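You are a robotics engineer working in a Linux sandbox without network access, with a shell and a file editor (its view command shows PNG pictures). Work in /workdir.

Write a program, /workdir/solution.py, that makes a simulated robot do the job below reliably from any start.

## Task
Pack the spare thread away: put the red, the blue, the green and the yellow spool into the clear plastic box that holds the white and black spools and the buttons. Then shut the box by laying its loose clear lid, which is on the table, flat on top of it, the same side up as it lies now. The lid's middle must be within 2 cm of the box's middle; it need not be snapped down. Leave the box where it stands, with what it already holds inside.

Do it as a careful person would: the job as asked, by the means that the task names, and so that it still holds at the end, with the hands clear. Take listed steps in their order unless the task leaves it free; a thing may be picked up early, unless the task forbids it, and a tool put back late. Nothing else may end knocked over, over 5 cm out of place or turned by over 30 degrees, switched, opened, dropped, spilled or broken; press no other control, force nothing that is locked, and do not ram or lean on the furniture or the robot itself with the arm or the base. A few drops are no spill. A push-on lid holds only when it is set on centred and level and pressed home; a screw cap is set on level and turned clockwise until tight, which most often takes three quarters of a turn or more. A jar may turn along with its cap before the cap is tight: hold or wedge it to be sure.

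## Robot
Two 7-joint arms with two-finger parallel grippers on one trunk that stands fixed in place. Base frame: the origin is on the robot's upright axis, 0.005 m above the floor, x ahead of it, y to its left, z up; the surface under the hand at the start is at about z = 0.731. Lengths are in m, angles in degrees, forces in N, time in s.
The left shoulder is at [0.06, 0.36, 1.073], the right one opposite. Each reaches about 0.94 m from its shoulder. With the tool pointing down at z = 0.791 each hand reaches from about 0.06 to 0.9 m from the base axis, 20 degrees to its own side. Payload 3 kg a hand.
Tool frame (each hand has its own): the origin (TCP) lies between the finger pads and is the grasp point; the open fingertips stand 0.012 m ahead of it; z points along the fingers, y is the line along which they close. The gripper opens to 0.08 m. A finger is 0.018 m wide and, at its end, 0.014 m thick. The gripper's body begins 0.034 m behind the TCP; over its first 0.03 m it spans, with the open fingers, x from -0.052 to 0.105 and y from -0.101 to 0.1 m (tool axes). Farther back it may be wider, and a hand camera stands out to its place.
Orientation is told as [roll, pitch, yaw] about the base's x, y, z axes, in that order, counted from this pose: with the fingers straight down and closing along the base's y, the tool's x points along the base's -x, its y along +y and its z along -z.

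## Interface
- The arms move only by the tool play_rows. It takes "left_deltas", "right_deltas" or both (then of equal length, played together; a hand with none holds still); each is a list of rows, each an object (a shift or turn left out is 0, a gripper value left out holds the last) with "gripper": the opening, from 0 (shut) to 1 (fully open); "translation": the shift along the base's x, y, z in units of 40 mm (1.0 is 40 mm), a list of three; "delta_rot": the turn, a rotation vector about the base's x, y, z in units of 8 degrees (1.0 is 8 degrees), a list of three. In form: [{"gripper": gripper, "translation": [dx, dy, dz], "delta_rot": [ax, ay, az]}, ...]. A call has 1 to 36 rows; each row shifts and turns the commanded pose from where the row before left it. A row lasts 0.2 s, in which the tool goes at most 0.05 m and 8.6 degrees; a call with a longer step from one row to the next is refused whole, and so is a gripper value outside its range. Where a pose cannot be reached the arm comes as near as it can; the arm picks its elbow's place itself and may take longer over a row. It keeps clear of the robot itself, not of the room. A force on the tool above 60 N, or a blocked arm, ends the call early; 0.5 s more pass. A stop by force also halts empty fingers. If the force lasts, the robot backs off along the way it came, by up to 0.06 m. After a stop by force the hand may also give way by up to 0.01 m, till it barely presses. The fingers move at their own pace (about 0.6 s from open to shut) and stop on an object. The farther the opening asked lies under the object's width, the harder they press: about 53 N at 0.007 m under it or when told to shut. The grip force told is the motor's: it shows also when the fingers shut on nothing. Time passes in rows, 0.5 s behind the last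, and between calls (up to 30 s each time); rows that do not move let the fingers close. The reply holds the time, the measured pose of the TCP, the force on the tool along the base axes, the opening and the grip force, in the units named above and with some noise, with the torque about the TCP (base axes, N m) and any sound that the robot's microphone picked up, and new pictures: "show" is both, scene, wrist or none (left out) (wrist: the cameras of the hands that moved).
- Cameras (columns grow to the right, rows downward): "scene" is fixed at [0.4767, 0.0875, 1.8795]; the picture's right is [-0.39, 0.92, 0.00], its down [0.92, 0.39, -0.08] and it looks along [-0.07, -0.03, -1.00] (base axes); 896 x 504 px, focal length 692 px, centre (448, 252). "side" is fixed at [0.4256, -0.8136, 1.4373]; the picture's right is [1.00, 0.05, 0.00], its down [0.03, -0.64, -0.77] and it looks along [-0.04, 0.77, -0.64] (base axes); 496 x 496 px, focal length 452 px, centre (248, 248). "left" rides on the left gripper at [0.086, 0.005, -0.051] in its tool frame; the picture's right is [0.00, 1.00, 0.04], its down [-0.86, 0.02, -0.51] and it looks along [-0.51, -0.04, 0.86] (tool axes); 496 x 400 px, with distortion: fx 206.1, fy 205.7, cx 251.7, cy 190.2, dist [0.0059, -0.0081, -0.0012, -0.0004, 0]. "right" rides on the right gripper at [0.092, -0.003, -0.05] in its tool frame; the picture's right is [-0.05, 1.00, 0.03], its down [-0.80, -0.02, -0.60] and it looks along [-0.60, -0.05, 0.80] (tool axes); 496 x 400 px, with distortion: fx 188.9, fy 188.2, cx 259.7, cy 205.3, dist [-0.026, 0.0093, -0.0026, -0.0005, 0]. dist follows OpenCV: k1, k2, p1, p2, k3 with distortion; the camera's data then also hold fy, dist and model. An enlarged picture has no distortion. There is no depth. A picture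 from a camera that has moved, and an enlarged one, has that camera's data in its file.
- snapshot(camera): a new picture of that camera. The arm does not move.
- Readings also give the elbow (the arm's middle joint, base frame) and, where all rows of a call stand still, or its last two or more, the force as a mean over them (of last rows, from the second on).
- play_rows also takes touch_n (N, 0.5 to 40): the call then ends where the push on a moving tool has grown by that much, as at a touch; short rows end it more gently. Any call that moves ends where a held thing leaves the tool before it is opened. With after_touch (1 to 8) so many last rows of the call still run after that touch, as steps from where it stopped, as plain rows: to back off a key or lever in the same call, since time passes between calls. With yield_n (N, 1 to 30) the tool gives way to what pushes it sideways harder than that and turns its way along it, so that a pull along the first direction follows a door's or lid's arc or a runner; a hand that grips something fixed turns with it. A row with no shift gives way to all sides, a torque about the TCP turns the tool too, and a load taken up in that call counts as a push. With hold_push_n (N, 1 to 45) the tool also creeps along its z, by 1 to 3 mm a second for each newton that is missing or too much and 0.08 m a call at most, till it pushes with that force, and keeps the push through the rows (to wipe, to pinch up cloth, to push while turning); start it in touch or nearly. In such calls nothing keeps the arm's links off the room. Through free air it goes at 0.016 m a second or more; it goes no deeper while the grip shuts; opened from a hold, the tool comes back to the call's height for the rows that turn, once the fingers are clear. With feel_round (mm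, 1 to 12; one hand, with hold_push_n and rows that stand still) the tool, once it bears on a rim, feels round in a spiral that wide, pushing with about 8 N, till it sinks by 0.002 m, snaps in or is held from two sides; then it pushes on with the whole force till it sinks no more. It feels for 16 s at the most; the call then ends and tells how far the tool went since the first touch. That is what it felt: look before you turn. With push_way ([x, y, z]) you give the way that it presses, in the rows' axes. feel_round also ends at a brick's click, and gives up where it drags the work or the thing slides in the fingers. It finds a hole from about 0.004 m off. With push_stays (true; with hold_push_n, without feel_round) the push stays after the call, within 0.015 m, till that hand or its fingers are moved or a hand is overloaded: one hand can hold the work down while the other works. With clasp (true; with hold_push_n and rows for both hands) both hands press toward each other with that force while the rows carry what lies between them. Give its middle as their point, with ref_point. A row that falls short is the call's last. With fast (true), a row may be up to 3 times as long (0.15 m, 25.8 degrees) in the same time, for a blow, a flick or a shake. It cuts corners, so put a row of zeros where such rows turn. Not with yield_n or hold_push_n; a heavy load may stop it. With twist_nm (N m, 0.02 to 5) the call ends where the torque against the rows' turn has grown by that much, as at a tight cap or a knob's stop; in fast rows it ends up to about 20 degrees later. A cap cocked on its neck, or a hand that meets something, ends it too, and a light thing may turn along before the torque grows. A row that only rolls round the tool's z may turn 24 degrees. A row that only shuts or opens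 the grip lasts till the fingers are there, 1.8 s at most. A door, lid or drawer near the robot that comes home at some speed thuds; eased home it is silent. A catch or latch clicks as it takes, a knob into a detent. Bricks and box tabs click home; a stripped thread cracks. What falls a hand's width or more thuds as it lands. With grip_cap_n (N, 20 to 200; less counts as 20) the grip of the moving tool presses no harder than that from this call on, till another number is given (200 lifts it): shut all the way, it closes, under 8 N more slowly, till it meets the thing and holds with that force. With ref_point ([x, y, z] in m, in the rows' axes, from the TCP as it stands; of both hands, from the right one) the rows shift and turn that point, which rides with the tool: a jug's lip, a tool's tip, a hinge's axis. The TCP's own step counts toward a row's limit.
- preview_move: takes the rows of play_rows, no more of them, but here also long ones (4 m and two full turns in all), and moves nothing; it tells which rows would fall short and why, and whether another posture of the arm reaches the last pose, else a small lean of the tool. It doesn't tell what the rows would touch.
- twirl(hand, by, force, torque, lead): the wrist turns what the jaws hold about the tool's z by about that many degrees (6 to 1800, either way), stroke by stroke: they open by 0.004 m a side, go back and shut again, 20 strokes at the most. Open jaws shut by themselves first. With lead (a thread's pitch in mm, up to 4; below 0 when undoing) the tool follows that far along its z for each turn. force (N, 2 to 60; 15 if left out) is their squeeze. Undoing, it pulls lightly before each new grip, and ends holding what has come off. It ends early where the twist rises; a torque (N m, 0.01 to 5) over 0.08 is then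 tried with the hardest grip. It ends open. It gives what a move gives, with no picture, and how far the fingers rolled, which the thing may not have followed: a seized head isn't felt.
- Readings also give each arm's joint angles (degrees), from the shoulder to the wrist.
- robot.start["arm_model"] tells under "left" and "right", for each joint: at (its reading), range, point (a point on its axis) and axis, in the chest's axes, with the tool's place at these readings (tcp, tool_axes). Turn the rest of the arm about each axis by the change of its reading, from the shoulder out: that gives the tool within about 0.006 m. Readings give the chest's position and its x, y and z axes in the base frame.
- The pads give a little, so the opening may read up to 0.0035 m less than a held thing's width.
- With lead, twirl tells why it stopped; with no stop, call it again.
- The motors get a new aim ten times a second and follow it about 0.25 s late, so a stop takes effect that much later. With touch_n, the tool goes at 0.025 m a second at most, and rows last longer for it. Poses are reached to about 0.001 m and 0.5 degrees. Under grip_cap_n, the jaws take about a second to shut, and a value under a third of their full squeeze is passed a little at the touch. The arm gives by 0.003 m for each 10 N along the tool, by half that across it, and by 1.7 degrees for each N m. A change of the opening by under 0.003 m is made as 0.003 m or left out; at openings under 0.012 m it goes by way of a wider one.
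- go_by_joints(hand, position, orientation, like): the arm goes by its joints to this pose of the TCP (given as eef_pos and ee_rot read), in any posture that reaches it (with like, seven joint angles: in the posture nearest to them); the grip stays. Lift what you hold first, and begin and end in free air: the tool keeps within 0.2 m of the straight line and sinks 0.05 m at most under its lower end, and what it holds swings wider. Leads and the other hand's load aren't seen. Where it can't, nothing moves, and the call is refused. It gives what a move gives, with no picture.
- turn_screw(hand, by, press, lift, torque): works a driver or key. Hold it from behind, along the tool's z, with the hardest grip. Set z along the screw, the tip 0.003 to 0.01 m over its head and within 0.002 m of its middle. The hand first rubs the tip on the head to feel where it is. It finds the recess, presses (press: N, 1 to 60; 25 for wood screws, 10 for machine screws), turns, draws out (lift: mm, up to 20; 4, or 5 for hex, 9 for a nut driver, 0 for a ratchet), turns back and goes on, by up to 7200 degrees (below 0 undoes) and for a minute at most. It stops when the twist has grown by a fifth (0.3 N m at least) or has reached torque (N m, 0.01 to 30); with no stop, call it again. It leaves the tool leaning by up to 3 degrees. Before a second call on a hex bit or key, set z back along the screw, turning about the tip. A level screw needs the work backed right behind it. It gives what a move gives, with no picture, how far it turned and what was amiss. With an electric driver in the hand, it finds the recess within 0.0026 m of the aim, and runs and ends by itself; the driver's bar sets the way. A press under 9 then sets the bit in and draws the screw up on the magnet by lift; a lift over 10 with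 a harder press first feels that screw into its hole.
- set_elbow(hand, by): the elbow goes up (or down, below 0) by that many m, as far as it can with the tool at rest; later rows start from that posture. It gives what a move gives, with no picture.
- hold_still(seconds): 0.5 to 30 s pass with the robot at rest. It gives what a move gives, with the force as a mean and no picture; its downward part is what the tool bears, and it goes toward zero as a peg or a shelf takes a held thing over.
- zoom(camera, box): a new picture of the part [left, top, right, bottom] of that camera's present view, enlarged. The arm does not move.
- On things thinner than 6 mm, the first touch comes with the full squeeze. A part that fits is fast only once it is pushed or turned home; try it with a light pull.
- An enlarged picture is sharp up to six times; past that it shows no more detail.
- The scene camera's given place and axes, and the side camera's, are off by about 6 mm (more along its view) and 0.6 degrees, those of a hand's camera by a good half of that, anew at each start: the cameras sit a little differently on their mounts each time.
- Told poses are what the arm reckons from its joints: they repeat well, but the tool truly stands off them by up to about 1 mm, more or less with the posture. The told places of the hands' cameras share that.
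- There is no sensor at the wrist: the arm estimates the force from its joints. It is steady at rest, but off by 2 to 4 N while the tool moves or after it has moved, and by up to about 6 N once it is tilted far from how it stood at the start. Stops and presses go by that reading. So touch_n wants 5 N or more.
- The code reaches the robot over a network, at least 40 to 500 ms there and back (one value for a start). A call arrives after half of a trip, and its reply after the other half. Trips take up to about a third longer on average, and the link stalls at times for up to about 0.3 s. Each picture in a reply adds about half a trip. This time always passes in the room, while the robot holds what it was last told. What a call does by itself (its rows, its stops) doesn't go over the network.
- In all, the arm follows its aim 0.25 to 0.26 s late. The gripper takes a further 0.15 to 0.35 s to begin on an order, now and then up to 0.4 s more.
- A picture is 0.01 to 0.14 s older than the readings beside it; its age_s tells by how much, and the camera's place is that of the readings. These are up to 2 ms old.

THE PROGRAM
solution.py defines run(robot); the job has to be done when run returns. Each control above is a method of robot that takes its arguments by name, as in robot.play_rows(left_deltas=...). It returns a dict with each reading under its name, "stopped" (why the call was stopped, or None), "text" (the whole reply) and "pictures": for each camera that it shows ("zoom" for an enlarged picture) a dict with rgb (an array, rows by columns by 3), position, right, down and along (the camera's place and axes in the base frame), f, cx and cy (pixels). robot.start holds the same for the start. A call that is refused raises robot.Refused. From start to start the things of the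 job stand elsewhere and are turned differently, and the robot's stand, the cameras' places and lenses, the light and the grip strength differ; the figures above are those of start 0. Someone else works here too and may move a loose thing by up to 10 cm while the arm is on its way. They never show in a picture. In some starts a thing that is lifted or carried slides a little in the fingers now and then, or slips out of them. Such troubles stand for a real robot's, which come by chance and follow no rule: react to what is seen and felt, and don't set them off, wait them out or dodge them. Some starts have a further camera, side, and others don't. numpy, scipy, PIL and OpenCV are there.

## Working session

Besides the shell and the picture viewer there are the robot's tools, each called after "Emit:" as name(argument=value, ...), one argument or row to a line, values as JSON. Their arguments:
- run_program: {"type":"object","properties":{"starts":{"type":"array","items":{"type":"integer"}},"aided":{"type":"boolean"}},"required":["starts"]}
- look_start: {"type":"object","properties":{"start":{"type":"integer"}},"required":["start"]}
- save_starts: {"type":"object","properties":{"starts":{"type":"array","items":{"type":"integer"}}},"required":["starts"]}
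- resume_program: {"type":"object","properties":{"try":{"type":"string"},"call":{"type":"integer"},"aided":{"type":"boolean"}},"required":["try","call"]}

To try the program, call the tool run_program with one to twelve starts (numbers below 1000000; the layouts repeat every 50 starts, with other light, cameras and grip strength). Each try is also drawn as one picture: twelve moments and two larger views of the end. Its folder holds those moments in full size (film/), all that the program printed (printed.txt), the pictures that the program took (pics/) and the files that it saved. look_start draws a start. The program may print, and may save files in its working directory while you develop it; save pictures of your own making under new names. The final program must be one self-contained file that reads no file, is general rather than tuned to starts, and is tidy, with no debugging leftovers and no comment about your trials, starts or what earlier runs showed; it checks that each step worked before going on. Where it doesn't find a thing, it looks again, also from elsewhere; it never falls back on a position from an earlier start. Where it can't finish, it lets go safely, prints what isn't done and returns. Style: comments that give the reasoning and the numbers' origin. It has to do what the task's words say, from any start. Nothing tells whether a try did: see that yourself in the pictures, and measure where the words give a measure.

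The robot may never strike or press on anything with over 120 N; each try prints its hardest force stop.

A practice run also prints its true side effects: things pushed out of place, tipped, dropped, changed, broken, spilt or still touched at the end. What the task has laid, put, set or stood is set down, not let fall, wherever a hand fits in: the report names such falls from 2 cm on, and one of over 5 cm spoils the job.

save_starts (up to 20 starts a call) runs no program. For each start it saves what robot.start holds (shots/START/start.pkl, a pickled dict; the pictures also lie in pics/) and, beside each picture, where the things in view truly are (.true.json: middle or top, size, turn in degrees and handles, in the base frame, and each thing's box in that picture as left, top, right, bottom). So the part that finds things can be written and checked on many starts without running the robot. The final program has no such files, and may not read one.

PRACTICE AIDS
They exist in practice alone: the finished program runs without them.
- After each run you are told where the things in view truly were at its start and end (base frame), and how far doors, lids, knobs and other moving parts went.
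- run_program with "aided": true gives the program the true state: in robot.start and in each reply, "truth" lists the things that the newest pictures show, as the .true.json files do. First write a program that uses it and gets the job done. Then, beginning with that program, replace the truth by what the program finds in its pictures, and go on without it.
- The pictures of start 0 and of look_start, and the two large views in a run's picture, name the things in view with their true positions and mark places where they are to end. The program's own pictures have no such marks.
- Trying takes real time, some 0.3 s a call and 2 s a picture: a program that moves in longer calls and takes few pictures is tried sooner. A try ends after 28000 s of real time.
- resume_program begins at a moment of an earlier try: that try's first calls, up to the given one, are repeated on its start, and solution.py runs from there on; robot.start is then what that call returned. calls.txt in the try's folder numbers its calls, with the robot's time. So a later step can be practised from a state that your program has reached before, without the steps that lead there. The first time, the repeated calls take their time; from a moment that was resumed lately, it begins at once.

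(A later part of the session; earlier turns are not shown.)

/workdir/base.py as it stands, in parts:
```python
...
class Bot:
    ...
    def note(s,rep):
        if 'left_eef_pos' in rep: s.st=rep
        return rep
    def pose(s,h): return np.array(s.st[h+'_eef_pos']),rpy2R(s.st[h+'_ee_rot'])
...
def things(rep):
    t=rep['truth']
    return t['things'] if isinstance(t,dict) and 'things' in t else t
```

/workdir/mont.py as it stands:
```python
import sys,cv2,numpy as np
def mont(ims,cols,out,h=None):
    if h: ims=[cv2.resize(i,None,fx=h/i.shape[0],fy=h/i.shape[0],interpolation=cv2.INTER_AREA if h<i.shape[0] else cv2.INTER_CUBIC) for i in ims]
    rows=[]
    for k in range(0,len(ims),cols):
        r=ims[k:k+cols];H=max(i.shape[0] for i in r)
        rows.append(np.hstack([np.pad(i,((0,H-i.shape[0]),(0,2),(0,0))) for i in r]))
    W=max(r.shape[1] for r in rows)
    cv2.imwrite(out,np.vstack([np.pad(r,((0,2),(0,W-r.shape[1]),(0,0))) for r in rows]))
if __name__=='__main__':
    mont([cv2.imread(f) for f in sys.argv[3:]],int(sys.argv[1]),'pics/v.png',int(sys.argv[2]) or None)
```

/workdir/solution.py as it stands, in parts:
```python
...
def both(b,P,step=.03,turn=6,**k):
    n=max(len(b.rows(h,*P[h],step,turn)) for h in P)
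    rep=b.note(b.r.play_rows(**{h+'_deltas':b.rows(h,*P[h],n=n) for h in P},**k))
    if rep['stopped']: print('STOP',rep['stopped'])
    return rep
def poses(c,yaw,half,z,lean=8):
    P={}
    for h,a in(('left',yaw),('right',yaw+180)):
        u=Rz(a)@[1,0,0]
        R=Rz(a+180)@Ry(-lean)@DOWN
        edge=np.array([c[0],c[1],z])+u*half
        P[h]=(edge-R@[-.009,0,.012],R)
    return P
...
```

```bash
cd /workdir; head -c 4200 runs/004_start0/printed.txt | grep -v -e chest -e elbow; cat runs/004_start0/calls.txt | cut -c1-200 | tail -14; ls runs/004_start0/pics/*.png;  python3 mont.py 3 0 $(ls runs/004_start0/pics/*side.png | grep -v 000_ | head -3)
```

```text
over left [0.386, -0.2212, 0.9417] [0.1, -7.9, -86.8] [-1.0, 0.4, 0.9] 0.0799 0.1 [32.3, 28.7, 30.6, 105.3, -15.4, 43.4, -17.3] 6.9
over right [0.4009, -0.4874, 0.9416] [-0.1, -8.1, 92.9] [0.3, -0.8, 1.2] 0.0799 0.1 [10.1, -21.3, -35.4, 158.6, -7.2, 42.7, -110.5] 6.9
low left [0.387, -0.223, 0.7615] [0.1, -8.2, -87.3] [-0.6, 0.4, -0.2] 0.0799 0.1 [39.4, 48.1, 21.1, 102.1, -24.9, 26.9, -12.6] 9.0
low right [0.401, -0.4877, 0.7614] [0.3, -8.0, 93.0] [1.2, 0.3, -0.6] 0.0799 0.1 [12.9, 21.0, -25.5, 152.5, 57.9, 19.6, -160.9] 9.0
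STOP stopped in row 12 (left hand): the force on the tool changed by as much as was asked; the commanded pose now lies on the row's line, as far along as the tool got
touch left [0.3868, -0.2215, 0.7441] [0.0, -7.9, -87.0] [-1.3, 0.0, 0.7] 0.0799 0.1 [40.2, 50.1, 20.1, 101.2, -25.3, 26.0, -12.1] 12.2
STOP stopped in row 11 (right hand): the force on the tool changed by as much as was asked; the commanded pose now lies on the row's line, as far along as the tool got
touch right [0.4008, -0.4876, 0.7442] [0.3, -8.0, 93.0] [-0.4, -1.3, 1.0] 0.0799 0.0 [10.1, 24.5, -21.8, 150.6, 63.3, 18.6, -165.4] 15.1
clock: 15.1
left_eef_pos: [0.3869, -0.2217, 0.7442]
left_ee_rot: [-0.1, -8.0, -87.0]
left_force: [-1.4, 0.0, 0.7]
left_ft_torque: [-0.13, -0.2, 0.08]
left_finger_gap: 0.0799
left_grasp_force: 0.0
left_joint angles: [40.1, 50.2, 20.2, 101.1, -25.2, 26.0, -12.2]
right_eef_pos: [0.4008, -0.4876, 0.7442]
right_ee_rot: [0.3, -8.0, 93.0]
right_force: [-0.4, -1.3, 1.0]
right_ft_torque: [-0.07, 0.01, 0.15]
right_finger_gap: 0.0799
right_grasp_force: 0.0
right_joint angles: [10.1, 24.5, -21.8, 150.6, 63.3, 18.6, -165.4]
right joints allow a turn about the tool's z of: [290.0, -140.0]
stopped in row 11 (right hand): the force on the tool changed by as much as was asked; the commanded pose now lies on the row's line, as far along as the tool got
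low left [0.3872, -0.2216, 0.7453] [-0.1, -8.0, -87.0] [-1.3, -0.7, 0.4] 0.0799 0.1 [40.1, 50.0, 20.2, 101.2, -25.2, 26.1, -12.2] 16.1
low right [0.4012, -0.4884, 0.7451] [-0.2, -8.1, 93.1] [1.5, -1.1, -0.4] 0.0799 0.1 [9.6, 24.2, -21.5, 150.6, 63.9, 18.6, -166.3] 16.1
[{'name': 'sewing box lid', 'centre': [0.394, -0.355, 0.735], 'size': [0.221, 0.153, 0.009], 'yaw': -87.0, 'tilt': 0, 'foot_top_z': [0.731, 0.74]}] [{'name': 'clear sewing box', 'centre': [0.488, 0.099, 0.767], 'size': [0.213, 0.145, 0.073], 'yaw': -87.0, 'tilt': 0, 'foot_top_z': [0.731, 0.804]}]
near left [0.3874, -0.2337, 0.7458] [-0.1, -7.9, -87.0] [-0.3, 0.4, 1.1] 0.0799 0.1 [40.9, 51.3, 20.3, 98.5, -24.9, 27.5, -12.2] 18.0
near right [0.4007, -0.4767, 0.7458] [-0.2, -8.1, 93.0] [0.6, -2.2, 0.8] 0.0799 0.1 [10.4, 23.6, -20.5, 151.4, 64.7, 17.8, -165.5] 18.0
clock: 20.3
left_eef_pos: [0.3883, -0.2343, 0.7444]
left_ee_rot: [-0.1, -7.5, -87.0]
left_force: [-0.4, 9.5, 0.8]
left_mean force: [-0.56, 7.97, 0.91]
left_ft_torque: [0.08, 0.04, -0.09]
left_finger_gap: 0.0799
left_grasp_force: 0.1
left_joint angles: [41.1, 51.6, 20.3, 97.8, -24.8, 28.3, -12.3]
right_eef_pos: [0.4002, -0.4752, 0.746]
right_ee_rot: [-0.3, -7.5, 92.9]
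right_force: [0.5, -10.0, -0.5]
right_mean force: [0.34, -9.13, -0.48]
right_ft_torque: [-0.24, 0.08, 0.08]
right_finger_gap: 0.0799
right_grasp_force: 0.1
right_joint angles: [10.7, 23.5, -20.1, 151.6, 65.2, 16.9, -165.2]
left joints allow a turn about the tool's z of: [220.0, -180.0]
right joints allow a turn about the tool's z of: [290.0, -140.0]
None
carry left [0.388, -0.2344, 0.8445] [-0.1, -7.5, -87.0] [-0.8, 9.5, -0.9] 0.0799 0.0 [37.3, 40.1, 25.3, 102.0, -20.8, 35.9, -14.4] 23.1
carry right [0.4, -0.4752, 0.8459] [-0.3, -7.5, 92.9] [1.9, -9.0, -1.9] 0.0799 0.1 [20.7, -1.7, -40.1, 161.5, 15.4, 23.2, -126.6] 23.1
[{'name': 'sewing box lid', 'centre': [0.394, -0.355, 0.835], 'size': [0.221, 0.153, 0.009], 'yaw': -87.0, 'tilt': 0, 'foot_top_
9 20.3 s play_rows
10 23.1 s play_rows
11 23.3 s snapshot
12 30.2 s play_rows
13 30.4 s snapshot
14 33.7 s play_rows
15 33.9 s snapshot
16 34.3 s snapshot
17 34.7 s snapshot
18 35.1 s snapshot
19 36.9 s play_rows
20 37.2 s snapshot
21 39.2 s play_rows
22 39.5 s snapshot
runs/004_start0/pics/000_left.png
runs/004_start0/pics/000_right.png
runs/004_start0/pics/000_scene.png
runs/004_start0/pics/000_side.png
runs/004_start0/pics/009_side.png
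runs/004_start0/pics/015_side.png
runs/004_start0/pics/018_side.png
runs/004_start0/pics/020_side.png
runs/004_start0/pics/021_left.png
runs/004_start0/pics/022_right.png
runs/004_start0/pics/023_scene.png
runs/004_start0/pics/025_side.png
runs/004_start0/pics/027_side.png
```

View /workdir/pics/v.png

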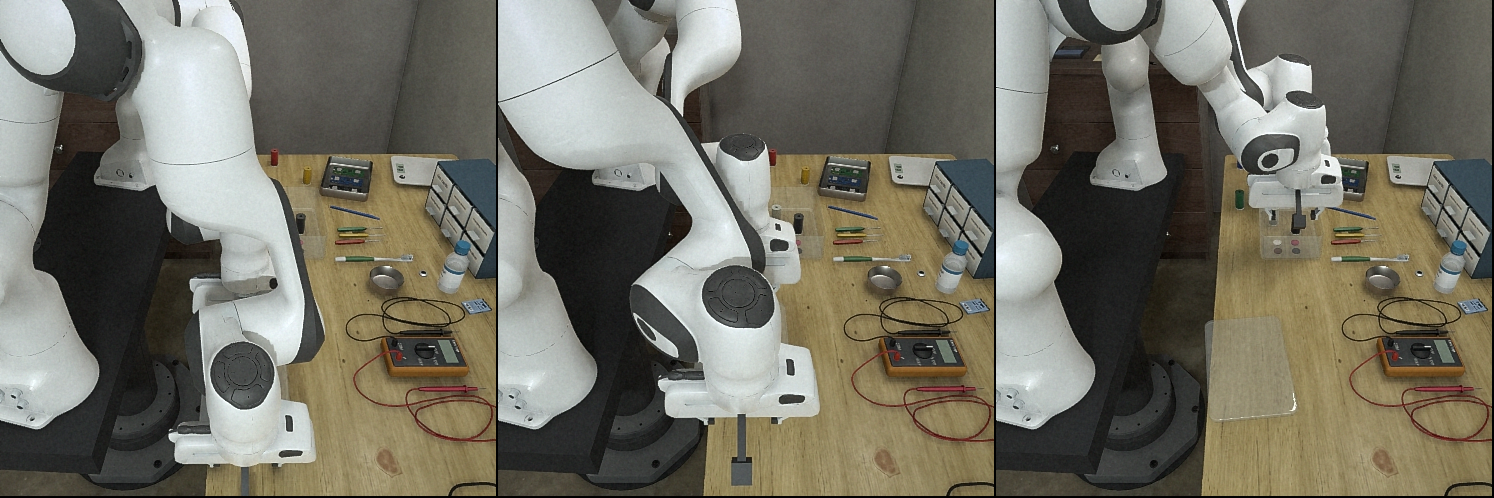

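```bash
cd /workdir; cp solution.py exp_clasp.py; cat base.py - > solution.py <<'E'
def find(rep,n):
    return [t for t in things(rep) if t['name']==n]
def run(robot):
    b=Bot(robot)
    def say(t):
        print(t,np.round(b.pose('left')[0]-b.pose('right')[0],4),b.st['left_force'],b.st['right_force'],b.st['right_joint angles'],b.st['clock'],b.st['stopped'])
    def tr():
        rep=robot.snapshot(camera='left');print([(t['centre'],t['yaw'],t['tilt']) for t in find(rep,'sewing box lid')])
    def mv(dl,dr,n):
        b.note(robot.play_rows(left_deltas=[{'translation':(np.array(dl)/n/.04).tolist()}]*n,right_deltas=[{'translation':(np.array(dr)/n/.04).tolist()}]*n));say('')
    say('s')
    mv([0,0,0],[0,0,0],2)
    mv([0,-.002,0],[0,.002,0],4)
    d=np.array([.094,.454,0])
    for i in range(12):
        mv(d/12,d/12,10 if i<6 else 3)
        if i%3==2:tr()
    for i in range(8):
        mv([0,0,-.005],[0,0,-.005],3)
    tr()
    mv([0,.02,0],[0,-.02,0],8);tr()
    mv([0,.05,.1],[0,-.05,.1],8);tr()
E
```

```text
(no output)
```

Emit:
resume_program(
  try="runs/004_start0",
  call=10,
  aided=true,
)

```text
start 0: the program ran to its end; ended at 69 s after 31 calls; force stops 0; side effects: none; picture: runs/005_start0/film.png
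truly, at the start (base frame, m): thread spool middle [0.442, 0.45, 0.756], turned -69.0 degrees; clear sewing box middle [0.488, 0.099, 0.767], turned -87.0 degrees; thread spool middle [0.351, 0.429, 0.756], turned 15.0 degrees; thread spool middle [0.36, 0.21, 0.756], turned 68.0 degrees; thread spool middle [0.538, 0.345, 0.756], turned -36.0 degrees; sewing box lid middle [0.394, -0.355, 0.735], turned -87.0 degrees; lid middle [0.826, -0.081, 0.846], turned -113.0 degrees; cleaning brush middle [0.678, 0.002, 0.739], turned 3.0 degrees; small steel dish middle [0.688, -0.083, 0.745], turned -68.0 degrees; thread spool middle [0.507, 0.1, 0.76], turned -87.0 degrees; coat button middle [0.506, 0.024, 0.736], turned -87.0 degrees; cross-head screwdriver middle [0.653, 0.067, 0.736], turned 7.0 degrees; coat button middle [0.504, 0.056, 0.736], turned -87.0 degrees; star screwdriver middle [0.666, 0.092, 0.736], turned 4.0 degrees; coat button middle [0.462, 0.022, 0.736], turned -87.0 degrees; coat button middle [0.461, 0.054, 0.736], turned -87.0 degrees
truly, at the end (base frame, m): thread spool middle [0.442, 0.45, 0.756], turned -69.0 degrees; clear sewing box middle [0.488, 0.099, 0.767], turned -87.0 degrees; thread spool middle [0.351, 0.429, 0.756], turned 15.0 degrees; thread spool middle [0.36, 0.21, 0.756], turned 68.0 degrees; thread spool middle [0.538, 0.345, 0.756], turned -36.0 degrees; sewing box lid middle [0.489, 0.099, 0.804], turned -87.0 degrees; coat button middle [0.506, 0.024, 0.736], turned -87.0 degrees; coat button middle [0.463, 0.022, 0.736], turned -87.0 degrees; thread spool middle [0.453, 0.136, 0.76], turned -87.0 degrees; coat button middle [0.505, 0.056, 0.736], turned -87.0 degrees; coat button middle [0.461, 0.054, 0.736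], turned -87.0 degrees; scrap circuit board middle [0.644, 0.303, 0.736], turned -103.0 degrees; thread spool middle [0.508, 0.1, 0.76], turned -87.0 degrees; scrap tray middle [0.656, 0.355, 0.745], turned -103.0 degrees; scrap circuit board middle [0.656, 0.356, 0.736], turned -103.0 degrees; small steel dish middle [0.688, -0.083, 0.745], turned -68.0 degrees
truly, parts that move: multimeter dial turns from 0 (shut) to 100 (open) degrees: 0 at the start, 0 to 0 on the way, 0 at the end
0.0016] [0.0, 14.3, -0.5] [0.7, -15.8, 0.2] [32.3, 0.3, -26.0, 160.1, 22.5, 20.6, -107.7] 37.1 None
 [-0.0117  0.2409 -0.0016] [-1.6, 15.0, -0.6] [1.8, -16.1, 1.8] [34.9, 2.0, -22.8, 158.2, 24.2, 20.5, -103.4] 39.9 None
 [-0.012   0.241  -0.0003] [-1.1, 13.8, -0.4] [2.0, -16.8, -0.3] [37.3, 4.3, -19.8, 155.3, 25.6, 20.7, -99.3] 42.6 None
[([0.442, -0.127, 0.834], -87.0, 1)]
 [-0.0128  0.2412 -0.0005] [-0.8, 13.7, -0.3] [2.1, -16.2, -0.3] [39.5, 6.5, -17.3, 152.2, 25.9, 21.1, -94.7] 44.3 None
 [-0.0124  0.2408  0.0004] [-0.7, 13.4, 0.8] [1.8, -15.3, 0.5] [41.4, 9.2, -15.2, 148.5, 25.8, 21.7, -90.3] 45.7 None
 [-1.340e-02  2.408e-01  1.000e-04] [-1.3, 13.3, -1.2] [1.3, -16.5, -0.5] [43.3, 11.9, -13.5, 144.2, 25.0, 22.8, -85.7] 47.0 None
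[([0.464, -0.014, 0.834], -87.0, 1)]
 [-0.0127  0.2409  0.0011] [-1.5, 11.5, 0.0] [2.2, -15.1, -2.2] [48.1, 15.1, -15.0, 139.6, 25.7, 24.3, -82.5] 48.8 None
 [-0.0132  0.241   0.0016] [-1.1, 12.9, 0.3] [3.0, -14.5, -0.7] [49.6, 18.2, -13.8, 134.4, 24.7, 26.0, -78.4] 50.1 None
 [-0.013   0.2411  0.0021] [-0.9, 12.4, 0.1] [0.1, -13.5, -1.0] [51.0, 21.7, -12.9, 128.9, 23.6, 27.8, -74.4] 51.5 None
[([0.489, 0.099, 0.834], -87.0, 1)]
 [-0.0131  0.2411  0.0012] [-0.1, 12.5, 0.6] [-0.7, -14.2, -0.8] [50.7, 22.2, -12.4, 128.9, 24.1, 27.1, -74.9] 53.2 None
 [-0.0131  0.2411  0.0009] [-1.4, 13.4, 0.3] [1.1, -14.3, -1.3] [50.5, 22.9, -12.1, 128.7, 24.5, 26.6, -75.2] 54.6 None
 [-0.0132  0.241   0.0015] [-1.3, 13.5, -0.5] [1.8, -14.4, -0.3] [50.1, 23.6, -11.7, 128.6, 24.9, 26.0, -75.7] 55.9 None
 [-0.0131  0.2406  0.0005] [-2.2, 12.9, -0.4] [-0.1, -12.1, -0.6] [49.8, 24.3, -11.2, 128.5, 25.4, 25.5, -76.0] 57.3 None
 [-0.0133  0.2411  0.0011] [-2.7, 11.9, -0.8] [0.6, -14.8, 0.3] [49.4, 25.1, -10.8, 128.2, 25.8, 24.9, -76.4] 58.6 None
 [-1.360e-02  2.408e-01 -2.000e-04] [-1.3, 12.0, 2.8] [0.7, -14.2, 6.4] [49.0, 25.4, -10.4, 128.1, 26.1, 24.7, -77.0] 60.0 None
 [-0.0134  0.2399  0.0017] [-1.2, 11.2, 0.6] [1.5, -12.4, -0.4] [48.8, 26.5, -9.9, 127.8, 26.7, 23.8, -77.1] 61.3 None
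 [-0.0129  0.2398  0.0012] [-2.5, 12.8, 8.3] [-0.4, -13.6, 6.9] [48.4, 26.8, -9.5, 127.9, 27.1, 23.2, -77.5] 62.7 None
[([0.489, 0.099, 0.804], -87.0, 0)]
 [-0.0125  0.2708 -0.0005] [-1.4, -1.4, 0.8] [0.4, 0.1, 0.9] [48.4, 25.9, -10.4, 129.7, 29.4, 22.6, -80.6] 65.4 None
[([0.489, 0.099, 0.804], -87.0, 0)]
 [-1.290e-02  3.703e-01  3.000e-04] [-0.1, -0.4, -0.5] [2.3, 0.7, -0.5] [48.4, 8.7, -16.8, 136.7, 17.7, 32.4, -75.8] 68.1 None
[([0.489, 0.099, 0.804], -87.0, 0)]
```

```bash
cd /workdir; cat > lay.py <<'E'
import json,glob
def layout(s):
    T={}
    for f in glob.glob(f'shots/{s}/pics/*.true.json'):
        for t in json.load(open(f))['things']:
            T[(t['name'],tuple(t['centre']))]=t
    b=[t for t in T.values() if t['name']=='clear sewing box'][0]
    l=[t for t in T.values() if t['name']=='sewing box lid'][0]
    return b,l,list(T.values())
if __name__=='__main__':
    print('LAY=',[(l['centre'],l['yaw'],l['size'][0],b['centre'],b['yaw'],b['foot_top_z']) for b,l,_ in map(layout,range(30))])
E
python3 -c "
from lay import *
print({(t['name'],t['tilt']) for s in range(30) for t in layout(s)[2]})"
(cat base.py; python3 lay.py; sed -n '/^def Rz/,/^def run/p' exp_clasp.py; cat <<'E'
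    b=Bot(robot)
    P=poses([.45,0],90,.2,1.05)
    both(b,P)
    def prev(path):
        rows={h:[] for h in P}
        cur={h:b.pose(h) for h in P}
        for Q in path:
            for h in P:
                rows[h].append({'translation':((Q[h][0]-cur[h][0])/.04).tolist(),'delta_rot':(Rot.from_matrix(Q[h][1]@cur[h][1].T).as_rotvec(degrees=True)/8).tolist()})
            cur=Q
        try: return robot.preview_move(left_deltas=rows['left'],right_deltas=rows['right'])
        except robot.Refused as e: return {'text':'REFUSED '+str(e)}
    for s,(lc,ly,L,bc,by,(z0,z1)) in enumerate(LAY):
        ya=ly%180; half=L/2
        w0=(by-ya+90)%180-90
        for w in [w0]+([w0-180*np.sign(w0)] if abs(w0)>55 else []):
            path=[poses(lc,ya,half,z0+.11),poses(lc,ya,half,z0+.004),poses(lc,ya,half,z0+.11)]
            for t in np.linspace(0,1,7)[1:]:
                path.append(poses(np.array(lc)*(1-t)+np.array(bc)*t,ya+w*t,half,z0+.11))
            path.append(poses(bc,ya+w,half,z1))
            rep=prev(path)
            if s==0: print({k:v for k,v in rep.items() if k!='truth'})
            print(s,w,rep['text'])
E
) > solution.py
```

```text
Traceback (most recent call last):
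  File "<string>", line 3, in <module>
    print({(t['name'],t['tilt']) for s in range(30) for t in layout(s)[2]})
                      ~^^^^^^^^
KeyError: 'tilt'
```

Emit:
run_program(
  starts=[0],
  aided=true,
)

```text
start 0: the program ran to its end; ended at 13 s after 39 calls; force stops 0; side effects: none; picture: runs/006_start0/film.png
truly, at the start (base frame, m): thread spool middle [0.442, 0.45, 0.756], turned -69.0 degrees; clear sewing box middle [0.488, 0.099, 0.767], turned -87.0 degrees; thread spool middle [0.351, 0.429, 0.756], turned 15.0 degrees; thread spool middle [0.36, 0.21, 0.756], turned 68.0 degrees; thread spool middle [0.538, 0.345, 0.756], turned -36.0 degrees; sewing box lid middle [0.394, -0.355, 0.735], turned -87.0 degrees; lid middle [0.826, -0.081, 0.846], turned -113.0 degrees; cleaning brush middle [0.678, 0.002, 0.739], turned 3.0 degrees; small steel dish middle [0.688, -0.083, 0.745], turned -68.0 degrees; thread spool middle [0.507, 0.1, 0.76], turned -87.0 degrees; coat button middle [0.506, 0.024, 0.736], turned -87.0 degrees; cross-head screwdriver middle [0.653, 0.067, 0.736], turned 7.0 degrees; coat button middle [0.504, 0.056, 0.736], turned -87.0 degrees; star screwdriver middle [0.666, 0.092, 0.736], turned 4.0 degrees; coat button middle [0.462, 0.022, 0.736], turned -87.0 degrees; coat button middle [0.461, 0.054, 0.736], turned -87.0 degrees
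truly, at the end (base frame, m): thread spool middle [0.442, 0.45, 0.756], turned -69.0 degrees; clear sewing box middle [0.488, 0.099, 0.767], turned -87.0 degrees; thread spool middle [0.351, 0.429, 0.756], turned 15.0 degrees; thread spool middle [0.36, 0.21, 0.756], turned 68.0 degrees; thread spool middle [0.538, 0.345, 0.756], turned -36.0 degrees; sewing box lid middle [0.394, -0.355, 0.735], turned -87.0 degrees; thread spool middle [0.452, 0.136, 0.76], turned -87.0 degrees; thread spool middle [0.507, 0.1, 0.76], turned -87.0 degrees; coat button middle [0.461, 0.054, 0.736], turned -87.0 degrees; coat button middle [0.504, 0.056, 0.736], turned -87.0 degrees; black test lead plug middle [0.667, -0.269, 0.767], turned -87.0 degrees; coat button middle [0.462, 0.022, 0.736], turned -87.0 degrees; red test lead plug middle [0.668, -0.3, 0.767], turned -87.0 degrees; coat button middle [0.506, 0.024, 0.736], turned -87.0 degrees; plastic pry tool middle [0.659, 0.195, 0.733], turned -22.0 degrees; flat screwdriver middle [0.664, 0.119, 0.736], turned 7.0 degrees
{'stopped': None, 'text': 'every row is in reach', 'every row is in reach': '', 'pictures': {}}
0 0.0 every row is in reach
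1 -8.0 every row is in reach
2 -82.0 right hand would fall short: row 5, 6, 7, 8, 9, 10 (row 5: joint 2, 4 at its end (1 is at the shoulder); short by 0.021 m and 3.0 degrees; another posture of the arm reaches the last pose)
2 98.0 every row is in reach
3 85.0 every row is in reach
3 -95.0 right hand would fall short: row 4, 5, 6, 7, 8, 9, 10 (row 4: the arm would meet the robot's body; short by 0.016 m and 3.0 degrees; another posture of the arm reaches the last pose)
4 0.0 every row is in reach
5 -22.0 every row is in reach
6 -28.0 every row is in reach
7 7.0 every row is in reach
8 -84.0 right hand would fall short: row 6 (row 6: joint 4 at its end (1 is at the shoulder); short by 0.007 m and 1.0 degrees; another posture of the arm reaches the last pose)
8 96.0 every row is in reach
9 -21.0 every row is in reach
10 -25.0 every row is in reach
11 -88.0 every row is in reach
11 92.0 every row is in reach
12 14.0 every row is in reach
13 -9.0 every row is in reach
14 42.0 every row is in reach
15 -47.0 every row is in reach
16 0.0 every row is in reach
17 23.0 every row is in reach
18 0.0 left hand would fall short: row 1, 2, 3 (row 1: the arm is stretched; short by 0.02 m and 0.0 degrees; another posture of the arm reaches the last pose)
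19 -40.0 every row is in reach
20 -4.0 every row is in reach
21 7.0 every row is in reach
22 -5.0 every row is in reach
23 84.0 every row is in reach
23 -96.0 right hand would fall short: row 5, 6, 7 (row 5: joint 2, 4 at its end (1 is at the shoulder); short by 0.066 m and 9.0 degrees; no clear posture reaches the last pose from here; it does with the tool turned by [-15.0, 3.0, -2.0] degrees about the base axes)
24 -7.0 every row is in reach
25 12.0 every row is in reach
26 69.0 every row is in reach
26 -111.0 every row is in reach
27 6.0 every row is in reach
28 70.0 every row is in reach
28 -110.0 right hand would fall short: row 5, 6 (row 5: joint 4 at its end (1 is at the shoulder); short by 0.008 m and 2.0 degrees; another posture of the arm reaches the last pose)
29 -88.0 right hand would fall short: row 5, 6, 7, 8 (row 5: joint 2, 4 at its end (1 is at the shoulder); short by 0.012 m and 2.0 degrees; another posture of the arm reaches the last pose)
29 92.0 every row is in reach
```

```bash
cd /workdir; cut -c1-520 $(ls -d runs/* | tail -1)/printed.txt | head -70
```

```text
{'stopped': None, 'text': 'every row is in reach', 'every row is in reach': '', 'pictures': {}}
0 0.0 every row is in reach
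1 -8.0 every row is in reach
2 -82.0 right hand would fall short: row 5, 6, 7, 8, 9, 10 (row 5: joint 2, 4 at its end (1 is at the shoulder); short by 0.021 m and 3.0 degrees; another posture of the arm reaches the last pose)
2 98.0 every row is in reach
3 85.0 every row is in reach
3 -95.0 right hand would fall short: row 4, 5, 6, 7, 8, 9, 10 (row 4: the arm would meet the robot's body; short by 0.016 m and 3.0 degrees; another posture of the arm reaches the last pose)
4 0.0 every row is in reach
5 -22.0 every row is in reach
6 -28.0 every row is in reach
7 7.0 every row is in reach
8 -84.0 right hand would fall short: row 6 (row 6: joint 4 at its end (1 is at the shoulder); short by 0.007 m and 1.0 degrees; another posture of the arm reaches the last pose)
8 96.0 every row is in reach
9 -21.0 every row is in reach
10 -25.0 every row is in reach
11 -88.0 every row is in reach
11 92.0 every row is in reach
12 14.0 every row is in reach
13 -9.0 every row is in reach
14 42.0 every row is in reach
15 -47.0 every row is in reach
16 0.0 every row is in reach
17 23.0 every row is in reach
18 0.0 left hand would fall short: row 1, 2, 3 (row 1: the arm is stretched; short by 0.02 m and 0.0 degrees; another posture of the arm reaches the last pose)
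19 -40.0 every row is in reach
20 -4.0 every row is in reach
21 7.0 every row is in reach
22 -5.0 every row is in reach
23 84.0 every row is in reach
23 -96.0 right hand would fall short: row 5, 6, 7 (row 5: joint 2, 4 at its end (1 is at the shoulder); short by 0.066 m and 9.0 degrees; no clear posture reaches the last pose from here; it does with the tool turned by [-15.0, 3.0, -2.0] degrees about the base axes)
24 -7.0 every row is in reach
25 12.0 every row is in reach
26 69.0 every row is in reach
26 -111.0 every row is in reach
27 6.0 every row is in reach
28 70.0 every row is in reach
28 -110.0 right hand would fall short: row 5, 6 (row 5: joint 4 at its end (1 is at the shoulder); short by 0.008 m and 2.0 degrees; another posture of the arm reaches the last pose)
29 -88.0 right hand would fall short: row 5, 6, 7, 8 (row 5: joint 2, 4 at its end (1 is at the shoulder); short by 0.012 m and 2.0 degrees; another posture of the arm reaches the last pose)
29 92.0 every row is in reach
```

```bash
cd /workdir; python3 -c "
from lay import *
import pickle,numpy as np
print({(t['name'],t.get('tilt')) for s in range(30) for t in layout(s)[2] if 'spool' in t['name'] or 'sewing' in t['name']})
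print(np.round([pickle.load(open(f'shots/{s}/start.pkl','rb'))['pictures']['side']['position'] for s in range(30)],2).tolist())"
cat > aided.py <<'E'
import pickle
import numpy as np, cv2
from scipy.spatial.transform import Rotation as Rot
DOWN=np.diag([-1.,1.,-1.]); HANDS=('left','right')
def Rz(a): return Rot.from_euler('z',a,degrees=True).as_matrix()
def Ry(a): return Rot.from_euler('y',a,degrees=True).as_matrix()
def rpy2R(a): return Rot.from_euler('xyz',a,degrees=True).as_matrix()@DOWN
class Bot:
    def __init__(s,robot):
        s.r=robot; s.st=robot.start; s.aim={h:s.pose(h) for h in HANDS}; s.log=[]; s.out=open('log.txt','w')
    def p(s,*a): print(s.st['clock'],*a,file=s.out,flush=True)
    def pose(s,h): return np.array(s.st[h+'_eef_pos']),rpy2R(s.st[h+'_ee_rot'])
    def go(s,step=.04,turn=8,grip=None,**k):
        G={h:k.pop(h) for h in HANDS if h in k}
        D={h:(np.array(p)-s.aim[h][0],Rot.from_matrix(R@s.aim[h][1].T).as_rotvec(degrees=True)) for h,(p,R) in G.items()}
        n=max(1,max(int(np.ceil(max(np.linalg.norm(d)/step,np.linalg.norm(w)/turn))) for d,w in D.values()))
        for i in range(0,n,36):
            m=min(36,n-i)
            s.st=s.r.play_rows(**{h+'_deltas':[dict(translation=(d/n/.04).tolist(),delta_rot=(w/n/8).tolist(),**({} if grip is None else {'gripper':grip}))]*m for h,(d,w) in D.items()},**k)
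            if s.st['stopped']:
                s.p('STOP',s.st['stopped'])
                for h in G: s.aim[h]=s.pose(h)
                return False
        for h in G:
            s.aim[h]=(np.array(G[h][0],float),G[h][1])
            e=np.linalg.norm(s.pose(h)[0]-s.aim[h][0])
            if e>.009: s.p('SHORT',h,e,s.st['text'][-400:])
        if 'sound' in s.st['text'] or 'heard' in s.st['text']: s.p('SOUND',s.st['text'][-400:])
        return True
    def grip(s,h,g,**k):
        s.st=s.r.play_rows(**{h+'_deltas':[{'gripper':g}]},**k)
    def say(s,h,tag=''):
        s.p(tag,h,*[s.st.get(h+k) for k in('_eef_pos','_ee_rot','_force','_finger_gap','_grasp_force','_joint angles')])
    def shot(s,cam,tag,centre=None,r=None):
        if centre is None:
            rep=s.r.snapshot(camera=cam); pic=rep['pictures'][cam]
        else:
            c=dict(s.r.start['pictures'][cam]); A=np.array([c['right'],c['down'],c['along']]); o=c['position']
            if cam in HANDS:
                p0=np.array(s.r.start[cam+'_eef_pos']);R0=rpy2R(s.r.start[cam+'_ee_rot']);p,R=s.pose(cam)
                o=p+R@R0.T@(o-p0);A=A@R0@R.T
            a=np.arange(12)*np.pi/6
            q=(np.array(centre)+r*np.c_[np.cos(a),np.sin(a),0*a]-o)@A.T
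            uv=q[:,:2]/q[:,2:]*c['f']+[c['cx'],c['cy']];H,W=c['rgb'].shape[:2]
            lo=np.clip(uv.min(0),0,[W-20,H-20]);hi=np.clip(uv.max(0),20,[W,H])
            rep=s.r.zoom(camera=cam,box=[int(x) for x in(*lo,*hi)]);pic=rep['pictures']['zoom']
        s.log.append(dict(cam=cam,tag=tag,pic=pic,truth=rep['truth'],pose={h:s.pose(h) for h in HANDS},gap={h:s.st[h+'_finger_gap'] for h in HANDS}))
        return rep['truth']
def find(T,n): return [t for t in T if t['name']==n]
def clasp(c,yaw,half,z,lean=8):
    P={}
    for h,a in(('left',yaw),('right',yaw+180)):
        R=Rz(a+180)@Ry(-lean)@DOWN
        P[h]=(np.array([c[0],c[1],z])+Rz(a)@[half,0,0]-R@[-.009,0,.012],R)
    return P
def look(T,h,yaw,tilt=0,beta=18):
    R=Rz(yaw)@Ry(tilt)@DOWN
    cam=np.array(T)+Rz(yaw)@[-h*np.tan(np.radians(beta-tilt)),0,h]
    return cam-R@[.09,0,-.05],R
def rectd(p,c,yaw,half):
    q=np.abs((np.atleast_2d(p)-c)@Rz(yaw)[:2,:2])-half
    return np.linalg.norm(np.maximum(q,0),axis=-1)+np.minimum(q.max(-1),0)
def run(robot):
    b=Bot(robot)
    try: job(b,robot)
    finally: pickle.dump(b.log,open('log.pkl','wb'))
def job(b,robot):
    PARK=dict(left=([.22,.68,1.15],DOWN),right=([.22,-.68,1.15],DOWN))
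    b.go(**PARK);b.say('left');b.say('right')
    T=b.shot('scene','full')
    box=find(T,'clear sewing box')[0];lid=find(T,'sewing box lid')[0];z0,rim=box['foot_top_z']
    bc=np.array(box['centre'][:2]);bh=np.array(box['size'][:2])/2
    out=[t for t in find(T,'thread spool') if rectd(t['centre'][:2],bc,box['yaw'],bh)[0]>0]
    for y in(-.36,0,.36): b.shot('scene','tile',[.48,y,z0],.2)
    b.shot('scene','box',box['centre'],.16);b.shot('scene','lid',lid['centre'],.17)
    for yaw,tilt in((0,25),(40,0),(-40,-12),(-125,0)):
        b.go(left=look([.48,.3,z0],.33,yaw,tilt),right=look([.48,-.33,z0],.33,-yaw,tilt))
        for h,y in(('left',.3),('right',-.33)):
            b.say(h,'survey');b.shot(h,'survey');b.shot(h,'surveyzoom',[.48,y,z0],.18)
    b.go(right=PARK['right'])
    for yaw in(-125,-45,35):
        b.go(left=look([*bc,z0],.30,yaw));b.shot('left','box',box['centre'],.16)
    def near(T,c):
        return min(find(T,'thread spool'),key=lambda t:np.linalg.norm(np.array(t['centre'][:2])-c[:2]))
    ins=[t for t in T if t['name'] in('thread spool','coat button') and t not in out]
    for k in range(6):
        b.go(left=([.25,.62,z0+.3],DOWN))
        T=b.shot('scene','again')
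        box=find(T,'clear sewing box')[0];bc=np.array(box['centre'][:2])
        out=[t for t in find(T,'thread spool') if rectd(t['centre'][:2],bc,box['yaw'],bh)[0]>0]
        ins=[t for t in T if t['name'] in('thread spool','coat button') and t not in out]
        b.p('out',[(t['centre'],t['tilt']) for t in out],'in',[(t['centre'],t['tilt']) for t in ins if 'spool' in t['name']],box['centre'],[t['centre'] for t in find(T,'sewing box lid')])
        for t in out:
            if t['tilt']>20:
                b.shot('scene','lying',t['centre'],.1);b.go(left=look(t['centre'],.2,0,0,25));b.shot('left','lying',t['centre'],.08);b.go(left=([.25,.62,z0+.3],DOWN))
        up=[t for t in out if t['tilt']<20]
        if not up: break
        t=up[0]
        for again in range(3):
            c=np.array(t['centre']);rad=t['size'][0]/2;top=t['foot_top_z'][1]
            def score(yaw):
                half=np.array([.012,rad+.012+.025])
                d=[rectd(o['centre'][:2],c[:2],yaw,half)[0]-rad for o in out if o is not up[0]]
                cor=c[:2]+(np.array([[1,1],[1,-1],[-1,1],[-1,-1]])*half)@Rz(yaw)[:2,:2].T
                return min(d+[rectd(cor,bc,box['yaw'],bh).min(),.02])-abs(yaw+20)*1e-5
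            yaw=max(range(-130,50,5),key=score);R=Rz(yaw)@DOWN
            b.go(left=([*c[:2],z0+.13],R),grip=(2*rad+.024)/.08)
            T=b.shot('left','hoverfull');b.shot('left','hover',c,.05)
            cand=[o for o in find(T,'thread spool') if all(np.linalg.norm(np.array(o['centre'])-q['centre'])>.004 for q in out+ins if q is not up[0])]
            if not cand: b.p('LOST');break
            t=near(cand,c)
            if np.linalg.norm(t['centre']-c)<.003: break
            b.p('MOVED',c,t['centre'])
        gz=max(top-.010,rim-.032)
        b.go(left=([*c[:2],gz],R),step=.015)
        T=b.shot('left','at');b.p('at',near(T,c)['centre'],c)
        b.grip('left',0,grip_cap_n=25);b.say('left','gripped')
        hz=gz+rim-z0+.02
        ok=b.go(left=([*c[:2],hz],R),step=.02)
        g=np.mgrid[-.12:.12:.003,-.08:.08:.003].reshape(2,-1).T@Rz(box['yaw'])[:2,:2].T+bc
        base=np.min([np.linalg.norm(g-o['centre'][:2],axis=1)-rad-o['size'][0]/2 for o in ins]+[-rectd(g,bc,box['yaw'],bh)-.010-rad],0)
        best=None
        for y2 in range(-130,50,5):
            half=np.array([.011,rad+.005+.022])
            d=[base]+[rectd(g,o['centre'][:2],y2,half)-rad for o in ins if 'spool' in o['name']]
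            d+=[-rectd(g+Rz(y2)[:2,:2]@(half*sg),bc,box['yaw'],bh)-.003 for sg in([1,1],[1,-1],[-1,1],[-1,-1])]
            d=np.min(d,0)-abs(y2-yaw)*1e-5;i=d.argmax()
            if best is None or d[i]>best[0]: best=(d[i],g[i],y2)
        b.p('spot',best);R=Rz(best[2])@DOWN
        ok=ok and b.go(left=([*best[1],hz],R),step=.03)
        b.say('left','over')
        T=b.shot('left','held');b.p('held',near(T,b.pose('left')[0]))
        if not ok or b.st['left_finger_gap']<.01:
            b.p('SLIP');b.grip('left',1);continue
        b.go(left=([*best[1],gz+.02],R),step=.015)
        b.go(left=([*best[1],gz-.004],R),step=.002,touch_n=5);b.say('left','down')
        b.grip('left',(2*rad+.010)/.08)
        b.go(left=([*best[1],hz+.03],R),step=.02)
        T=b.shot('left','placed');b.p('placed',near(T,best[1]))
    T=b.shot('scene','boxfull',box['centre'],.16)
    b.go(left=look([*bc,z0],.30,-45),grip=1);b.shot('left','boxfull',box['centre'],.16)
    lid=find(b.shot('scene','lid2',lid['centre'],.25),'sewing box lid')[0]
    for again in range(3):
        ya=lid['yaw']%180; half=lid['size'][0]/2; lc=np.array(lid['centre'])
        P=clasp(lc,ya,half+.012,z0+.16)
        b.go(**P)
        b.shot('right','lidhover');T=b.shot('left','lidhover')
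        for h in HANDS:b.shot(h,'lidhoverzoom',lc,.15)
        lid=find(T,'sewing box lid')[0]
        if np.linalg.norm(lid['centre']-lc)<.003: break
        b.p('LID MOVED',lc,lid)
    p,R=clasp(lc,ya,half+.012,z0)['left']
    pts=np.array([[x,y,0] for x in(0,.05) for y in np.linspace(-.1,.1,9)]+[[.125,y,0] for y in(-.03,0,.03)])@R.T+p
    gap=rectd(pts[:,:2],bc,box['yaw'],bh).min();b.p('gap to box',gap)
    if gap<0 or np.linalg.norm(p[:2]-[.06,.36])>.8: print('needs staging');return
    b.go(**clasp(lc,ya,half+.012,z0+.015),step=.02)
    for h in HANDS:
        b.go(**{h:clasp(lc,ya,half+.012,z0-.01)[h]},step=.002,touch_n=6);b.say(h,'touch')
    b.go(**clasp(lc,ya,half+.012,z0+.004))
    for h in HANDS:b.shot(h,'lidlow')
    def say(t):
        for h in HANDS:b.say(h,t)
        T=b.shot('left',t);b.p([(t['centre'],t['yaw'],t['tilt']) for t in T if 'sewing' in t['name']])
    hs=half-.006
    b.go(**clasp(lc,ya,hs,z0+.004),step=.002);say('clasped')
    hz=rim+.02
    b.go(**clasp(lc,ya,hs,hz),step=.005);say('lifted');b.shot('right','lifted')
    w=(box['yaw']-ya+65)%180-65
    for t in np.linspace(0,1,13)[1:]:
        if not b.go(**clasp(lc[:2]*(1-t)+bc*t,ya+w*t,hs,hz),step=.007,turn=1.5): break
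        b.p(b.st['left_force'],b.st['right_force'])
    say('overbox');b.shot('right','overbox')
    b.go(**clasp(bc,ya+w,hs,rim-.008),step=.002,touch_n=6);say('down')
    zz=(b.pose('left')[0][2]+b.pose('right')[0][2])/2-.0106
    b.go(**clasp(bc,ya+w,half+.012,zz),step=.003)
    b.go(**clasp(bc,ya+w,half+.04,z0+.25));b.go(**clasp(bc,90,half+.12,z0+.3));b.go(**PARK)
    T=b.shot('scene','end',box['centre'],.16);print([(t['centre'],t['yaw'],t['tilt']) for t in T if 'sewing' in t['name']])
    b.go(left=look([*bc,z0],.30,-45));b.shot('left','end',box['centre'],.16)
E
cp aided.py solution.py
```

```text
{('thread spool', 0), ('sewing box lid', 0), ('clear sewing box', 0)}
[[0.43, -0.81, 1.44], [1.06, 0.36, 2.08], [0.45, -0.78, 1.63], [0.68, 0.7, 1.59], [0.79, 0.58, 1.48], [0.64, 1.13, 1.61], [0.03, 0.81, 1.5], [0.91, -0.64, 1.63], [0.4, -0.73, 1.52], [0.76, 0.8, 1.5], [0.92, -0.33, 1.8], [1.01, 0.14, 1.65], [1.0, -0.61, 1.5], [0.09, 0.69, 1.59], [0.86, 0.65, 1.6], [0.16, -0.77, 1.4], [0.79, 0.69, 1.46], [0.5, -0.74, 1.42], [0.12, -0.83, 1.48], [0.25, -0.75, 1.41], [0.21, -0.7, 1.49], [0.15, -0.77, 1.52], [0.87, 0.74, 1.88], [0.91, 0.64, 1.52], [0.0, 0.76, 1.36], [0.85, 0.55, 1.62], [0.29, -0.92, 1.47], [0.1, 0.82, 1.42], [0.3, -0.81, 1.39], [0.88, -0.31, 1.81]]
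```

Emit:
run_program(
  starts=[2,3,8],
  aided=true,
)

```text
start 2: the program ran to its end; ended at 254 s after 143 calls; force stops 0; side effects: scrap tray was pushed out of place; sewing box was pushed out of place; spudger was pushed out of place; steel dish was pushed out of place; steel dish is still touched; picture: runs/007_start2/film.png
truly, at the start (base frame, m): thread spool middle [0.507, 0.375, 0.84], turned 39.0 degrees; clear sewing box middle [0.474, 0.058, 0.852], turned -178.0 degrees; thread spool middle [0.522, 0.5, 0.84], turned -149.0 degrees; thread spool middle [0.544, 0.444, 0.84], turned 38.0 degrees; thread spool middle [0.422, 0.313, 0.84], turned 61.0 degrees; sewing box lid middle [0.346, -0.378, 0.817], turned -96.0 degrees; lid middle [0.818, -0.147, 0.939], turned -91.0 degrees; thread spool middle [0.475, 0.036, 0.844], turned -178.0 degrees; small steel dish middle [0.715, -0.119, 0.828], turned -117.0 degrees; cleaning brush middle [0.729, -0.028, 0.821], turned -7.0 degrees; thread spool middle [0.516, 0.097, 0.844], turned -178.0 degrees; isopropyl alcohol bottle middle [0.818, -0.147, 0.878], turned -91.0 degrees; cross-head screwdriver middle [0.746, 0.026, 0.818], turned 7.0 degrees; star screwdriver middle [0.716, 0.068, 0.818], turned -5.0 degrees; flat screwdriver middle [0.695, 0.106, 0.818], turned 6.0 degrees; black test lead middle [0.72, -0.236, 0.819]
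truly, at the end (base frame, m): thread spool middle [0.652, 0.288, 0.844], turned -119.0 degrees; clear sewing box middle [0.648, 0.302, 0.852], turned 105.0 degrees; thread spool middle [0.636, 0.348, 0.846], turned 167.0 degrees; thread spool middle [0.675, 0.237, 0.844], turned -27.0 degrees; thread spool middle [0.625, 0.24, 0.844], turned -78.0 degrees; sewing box lid middle [0.3, -0.262, 0.817], turned -55.0 degrees; tiny microphone middle [0.658, -0.171, 0.813], turned -96.0 degrees; small steel dish middle [0.746, -0.138, 0.828], turned -86.0 degrees; black test lead middle [0.72, -0.236, 0.819]; cleaning brush middle [0.729, -0.028, 0.821], turned -7.0 degrees; isopropyl alcohol bottle middle [0.818, -0.147, 0.878], turned -91.0 degrees; black test probe middle [0.761, -0.283, 0.818], turned -6.0 degrees; black test lead plug middle [0.658, -0.327, 0.852], turned -96.0 degrees; cross-head screwdriver middle [0.746, 0.026, 0.818], turned 7.0 degrees; lid middle [0.818, -0.147, 0.939], turned -91.0 degrees; loudspeaker middle [0.843, -0.086, 0.815], turned -123.0 degrees
truly, parts that move: multimeter dial turns from 0 (shut) to 100 (open) degrees: 0 at the start, 0 to 0 on the way, 0 at the end
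[([0.648, 0.302, 0.852], 105.0, 0), ([0.3, -0.262, 0.817], -55.0, 0)]

start 3: the program ran to its end; ended at 226 s after 143 calls; force stops 0; side effects: none; picture: runs/007_start3/film.png
truly, at the start (base frame, m): thread spool middle [0.333, 0.326, 0.851], turned -84.0 degrees; clear sewing box middle [0.415, 0.029, 0.863], turned -9.0 degrees; thread spool middle [0.424, 0.441, 0.851], turned 151.0 degrees; thread spool middle [0.355, 0.413, 0.851], turned -48.0 degrees; thread spool middle [0.544, 0.237, 0.851], turned 26.0 degrees; sewing box lid middle [0.333, -0.352, 0.827], turned -94.0 degrees; thread spool middle [0.419, 0.05, 0.855], turned -9.0 degrees; thread spool middle [0.367, -0.001, 0.855], turned -9.0 degrees; coat button middle [0.493, -0.016, 0.828], turned -9.0 degrees; coat button middle [0.501, 0.031, 0.828], turned -9.0 degrees; coat button middle [0.458, -0.011, 0.828], turned -9.0 degrees; coat button middle [0.466, 0.037, 0.828], turned -9.0 degrees; cross-head screwdriver middle [0.666, 0.057, 0.828], turned 0.0 degrees; cleaning brush middle [0.666, 0.01, 0.831], turned -2.0 degrees; scrap tray middle [0.66, 0.453, 0.838], turned -85.0 degrees; scrap circuit board middle [0.66, 0.454, 0.828], turned -85.0 degrees
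truly, at the end (base frame, m): thread spool middle [0.4, 0.032, 0.855], turned -149.0 degrees; clear sewing box middle [0.416, 0.029, 0.863], turned -9.0 degrees; thread spool middle [0.462, 0.016, 0.857], turned 160.0 degrees; thread spool middle [0.349, 0.05, 0.855], turned -47.0 degrees; thread spool middle [0.331, 0.026, 0.84], turned 80.0 degrees; sewing box lid middle [0.416, 0.025, 0.905], turned -9.0 degrees; thread spool middle [0.421, 0.051, 0.855], turned -10.0 degrees; thread spool middle [0.369, -0.002, 0.855], turned -8.0 degrees; coat button middle [0.467, 0.037, 0.828], turned -10.0 degrees; coat button middle [0.459, -0.011, 0.828], turned -9.0 degrees; coat button middle [0.502, 0.031, 0.828], turned -9.0 degrees; coat button middle [0.494, -0.017, 0.828], turned -9.0 degrees; cross-head screwdriver middle [0.666, 0.057, 0.828], turned 0.0 degrees; cleaning brush middle [0.666, 0.01, 0.831], turned -2.0 degrees; star screwdriver middle [0.688, 0.109, 0.828], turned -3.0 degrees; flat screwdriver middle [0.69, 0.139, 0.828], turned 0.0 degrees
truly, parts that move: multimeter dial turns from 0 (shut) to 100 (open) degrees: 0 at the start, 0 to 0 on the way, 0 at the end
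[([0.416, 0.029, 0.863], -9.0, 0), ([0.416, 0.025, 0.905], -9.0, 2)]

start 8: the program ran to its end; ended at 167 s after 121 calls; force stops 1, the hardest at 91 N; side effects: none; picture: runs/007_start8/film.png
truly, at the start (base frame, m): thread spool middle [0.46, 0.266, 0.748], turned 23.0 degrees; clear sewing box middle [0.429, -0.068, 0.761], turned 7.0 degrees; thread spool middle [0.542, 0.268, 0.748], turned 18.0 degrees; thread spool middle [0.529, 0.325, 0.748], turned -12.0 degrees; thread spool middle [0.503, 0.217, 0.748], turned -22.0 degrees; sewing box lid middle [0.381, -0.358, 0.729], turned -89.0 degrees; lid middle [0.811, -0.08, 0.839], turned -118.0 degrees; black test lead plug middle [0.652, -0.279, 0.761], turned -89.0 degrees; red test lead plug middle [0.653, -0.31, 0.761], turned -89.0 degrees; multimeter dial middle [0.704, -0.293, 0.757], turned to 0.0 degrees (shut 0.0, open 100.0); black test lead middle [0.698, -0.194, 0.731]; multimeter middle [0.705, -0.293, 0.739], turned -89.0 degrees; black test probe middle [0.738, -0.229, 0.73], turned 1.0 degrees; isopropyl alcohol bottle middle [0.811, -0.08, 0.784], turned -118.0 degrees; small steel dish middle [0.674, -0.071, 0.739], turned -61.0 degrees; scrap circuit board middle [0.675, 0.284, 0.73], turned -91.0 degrees
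truly, at the end (base frame, m): thread spool middle [0.44, -0.067, 0.74], turned 27.0 degrees; clear sewing box middle [0.443, -0.055, 0.761], turned 13.0 degrees; thread spool middle [0.489, -0.045, 0.754], turned 118.0 degrees; thread spool middle [0.39, -0.067, 0.752], turned 19.0 degrees; thread spool middle [0.443, -0.019, 0.752], turned -73.0 degrees; sewing box lid middle [0.381, -0.358, 0.729], turned -89.0 degrees; thread spool middle [0.411, -0.097, 0.752], turned 12.0 degrees; coat button middle [0.485, -0.08, 0.73], turned 11.0 degrees; thread spool middle [0.419, -0.017, 0.752], turned -116.0 degrees; coat button middle [0.518, -0.071, 0.73], turned 11.0 degrees; coat button middle [0.478, -0.029, 0.73], turned 14.0 degrees; coat button middle [0.508, -0.032, 0.73], turned 11.0 degrees; black test lead plug middle [0.652, -0.279, 0.761], turned -89.0 degrees; red test lead plug middle [0.653, -0.31, 0.761], turned -89.0 degrees; multimeter dial middle [0.704, -0.293, 0.757], turned to 0.0 degrees (shut 0.0, open 100.0); black test lead middle [0.698, -0.194, 0.731]
truly, parts that move: multimeter dial turns from 0 (shut) to 100 (open) degrees: 0 at the start, 0 to 0 on the way, 0 at the end; kitchen scale tare button slides from 0 (shut) to 2 (open) mm: -0 at the start, -0 to -0 on the way, -0 at the end
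needs staging
```

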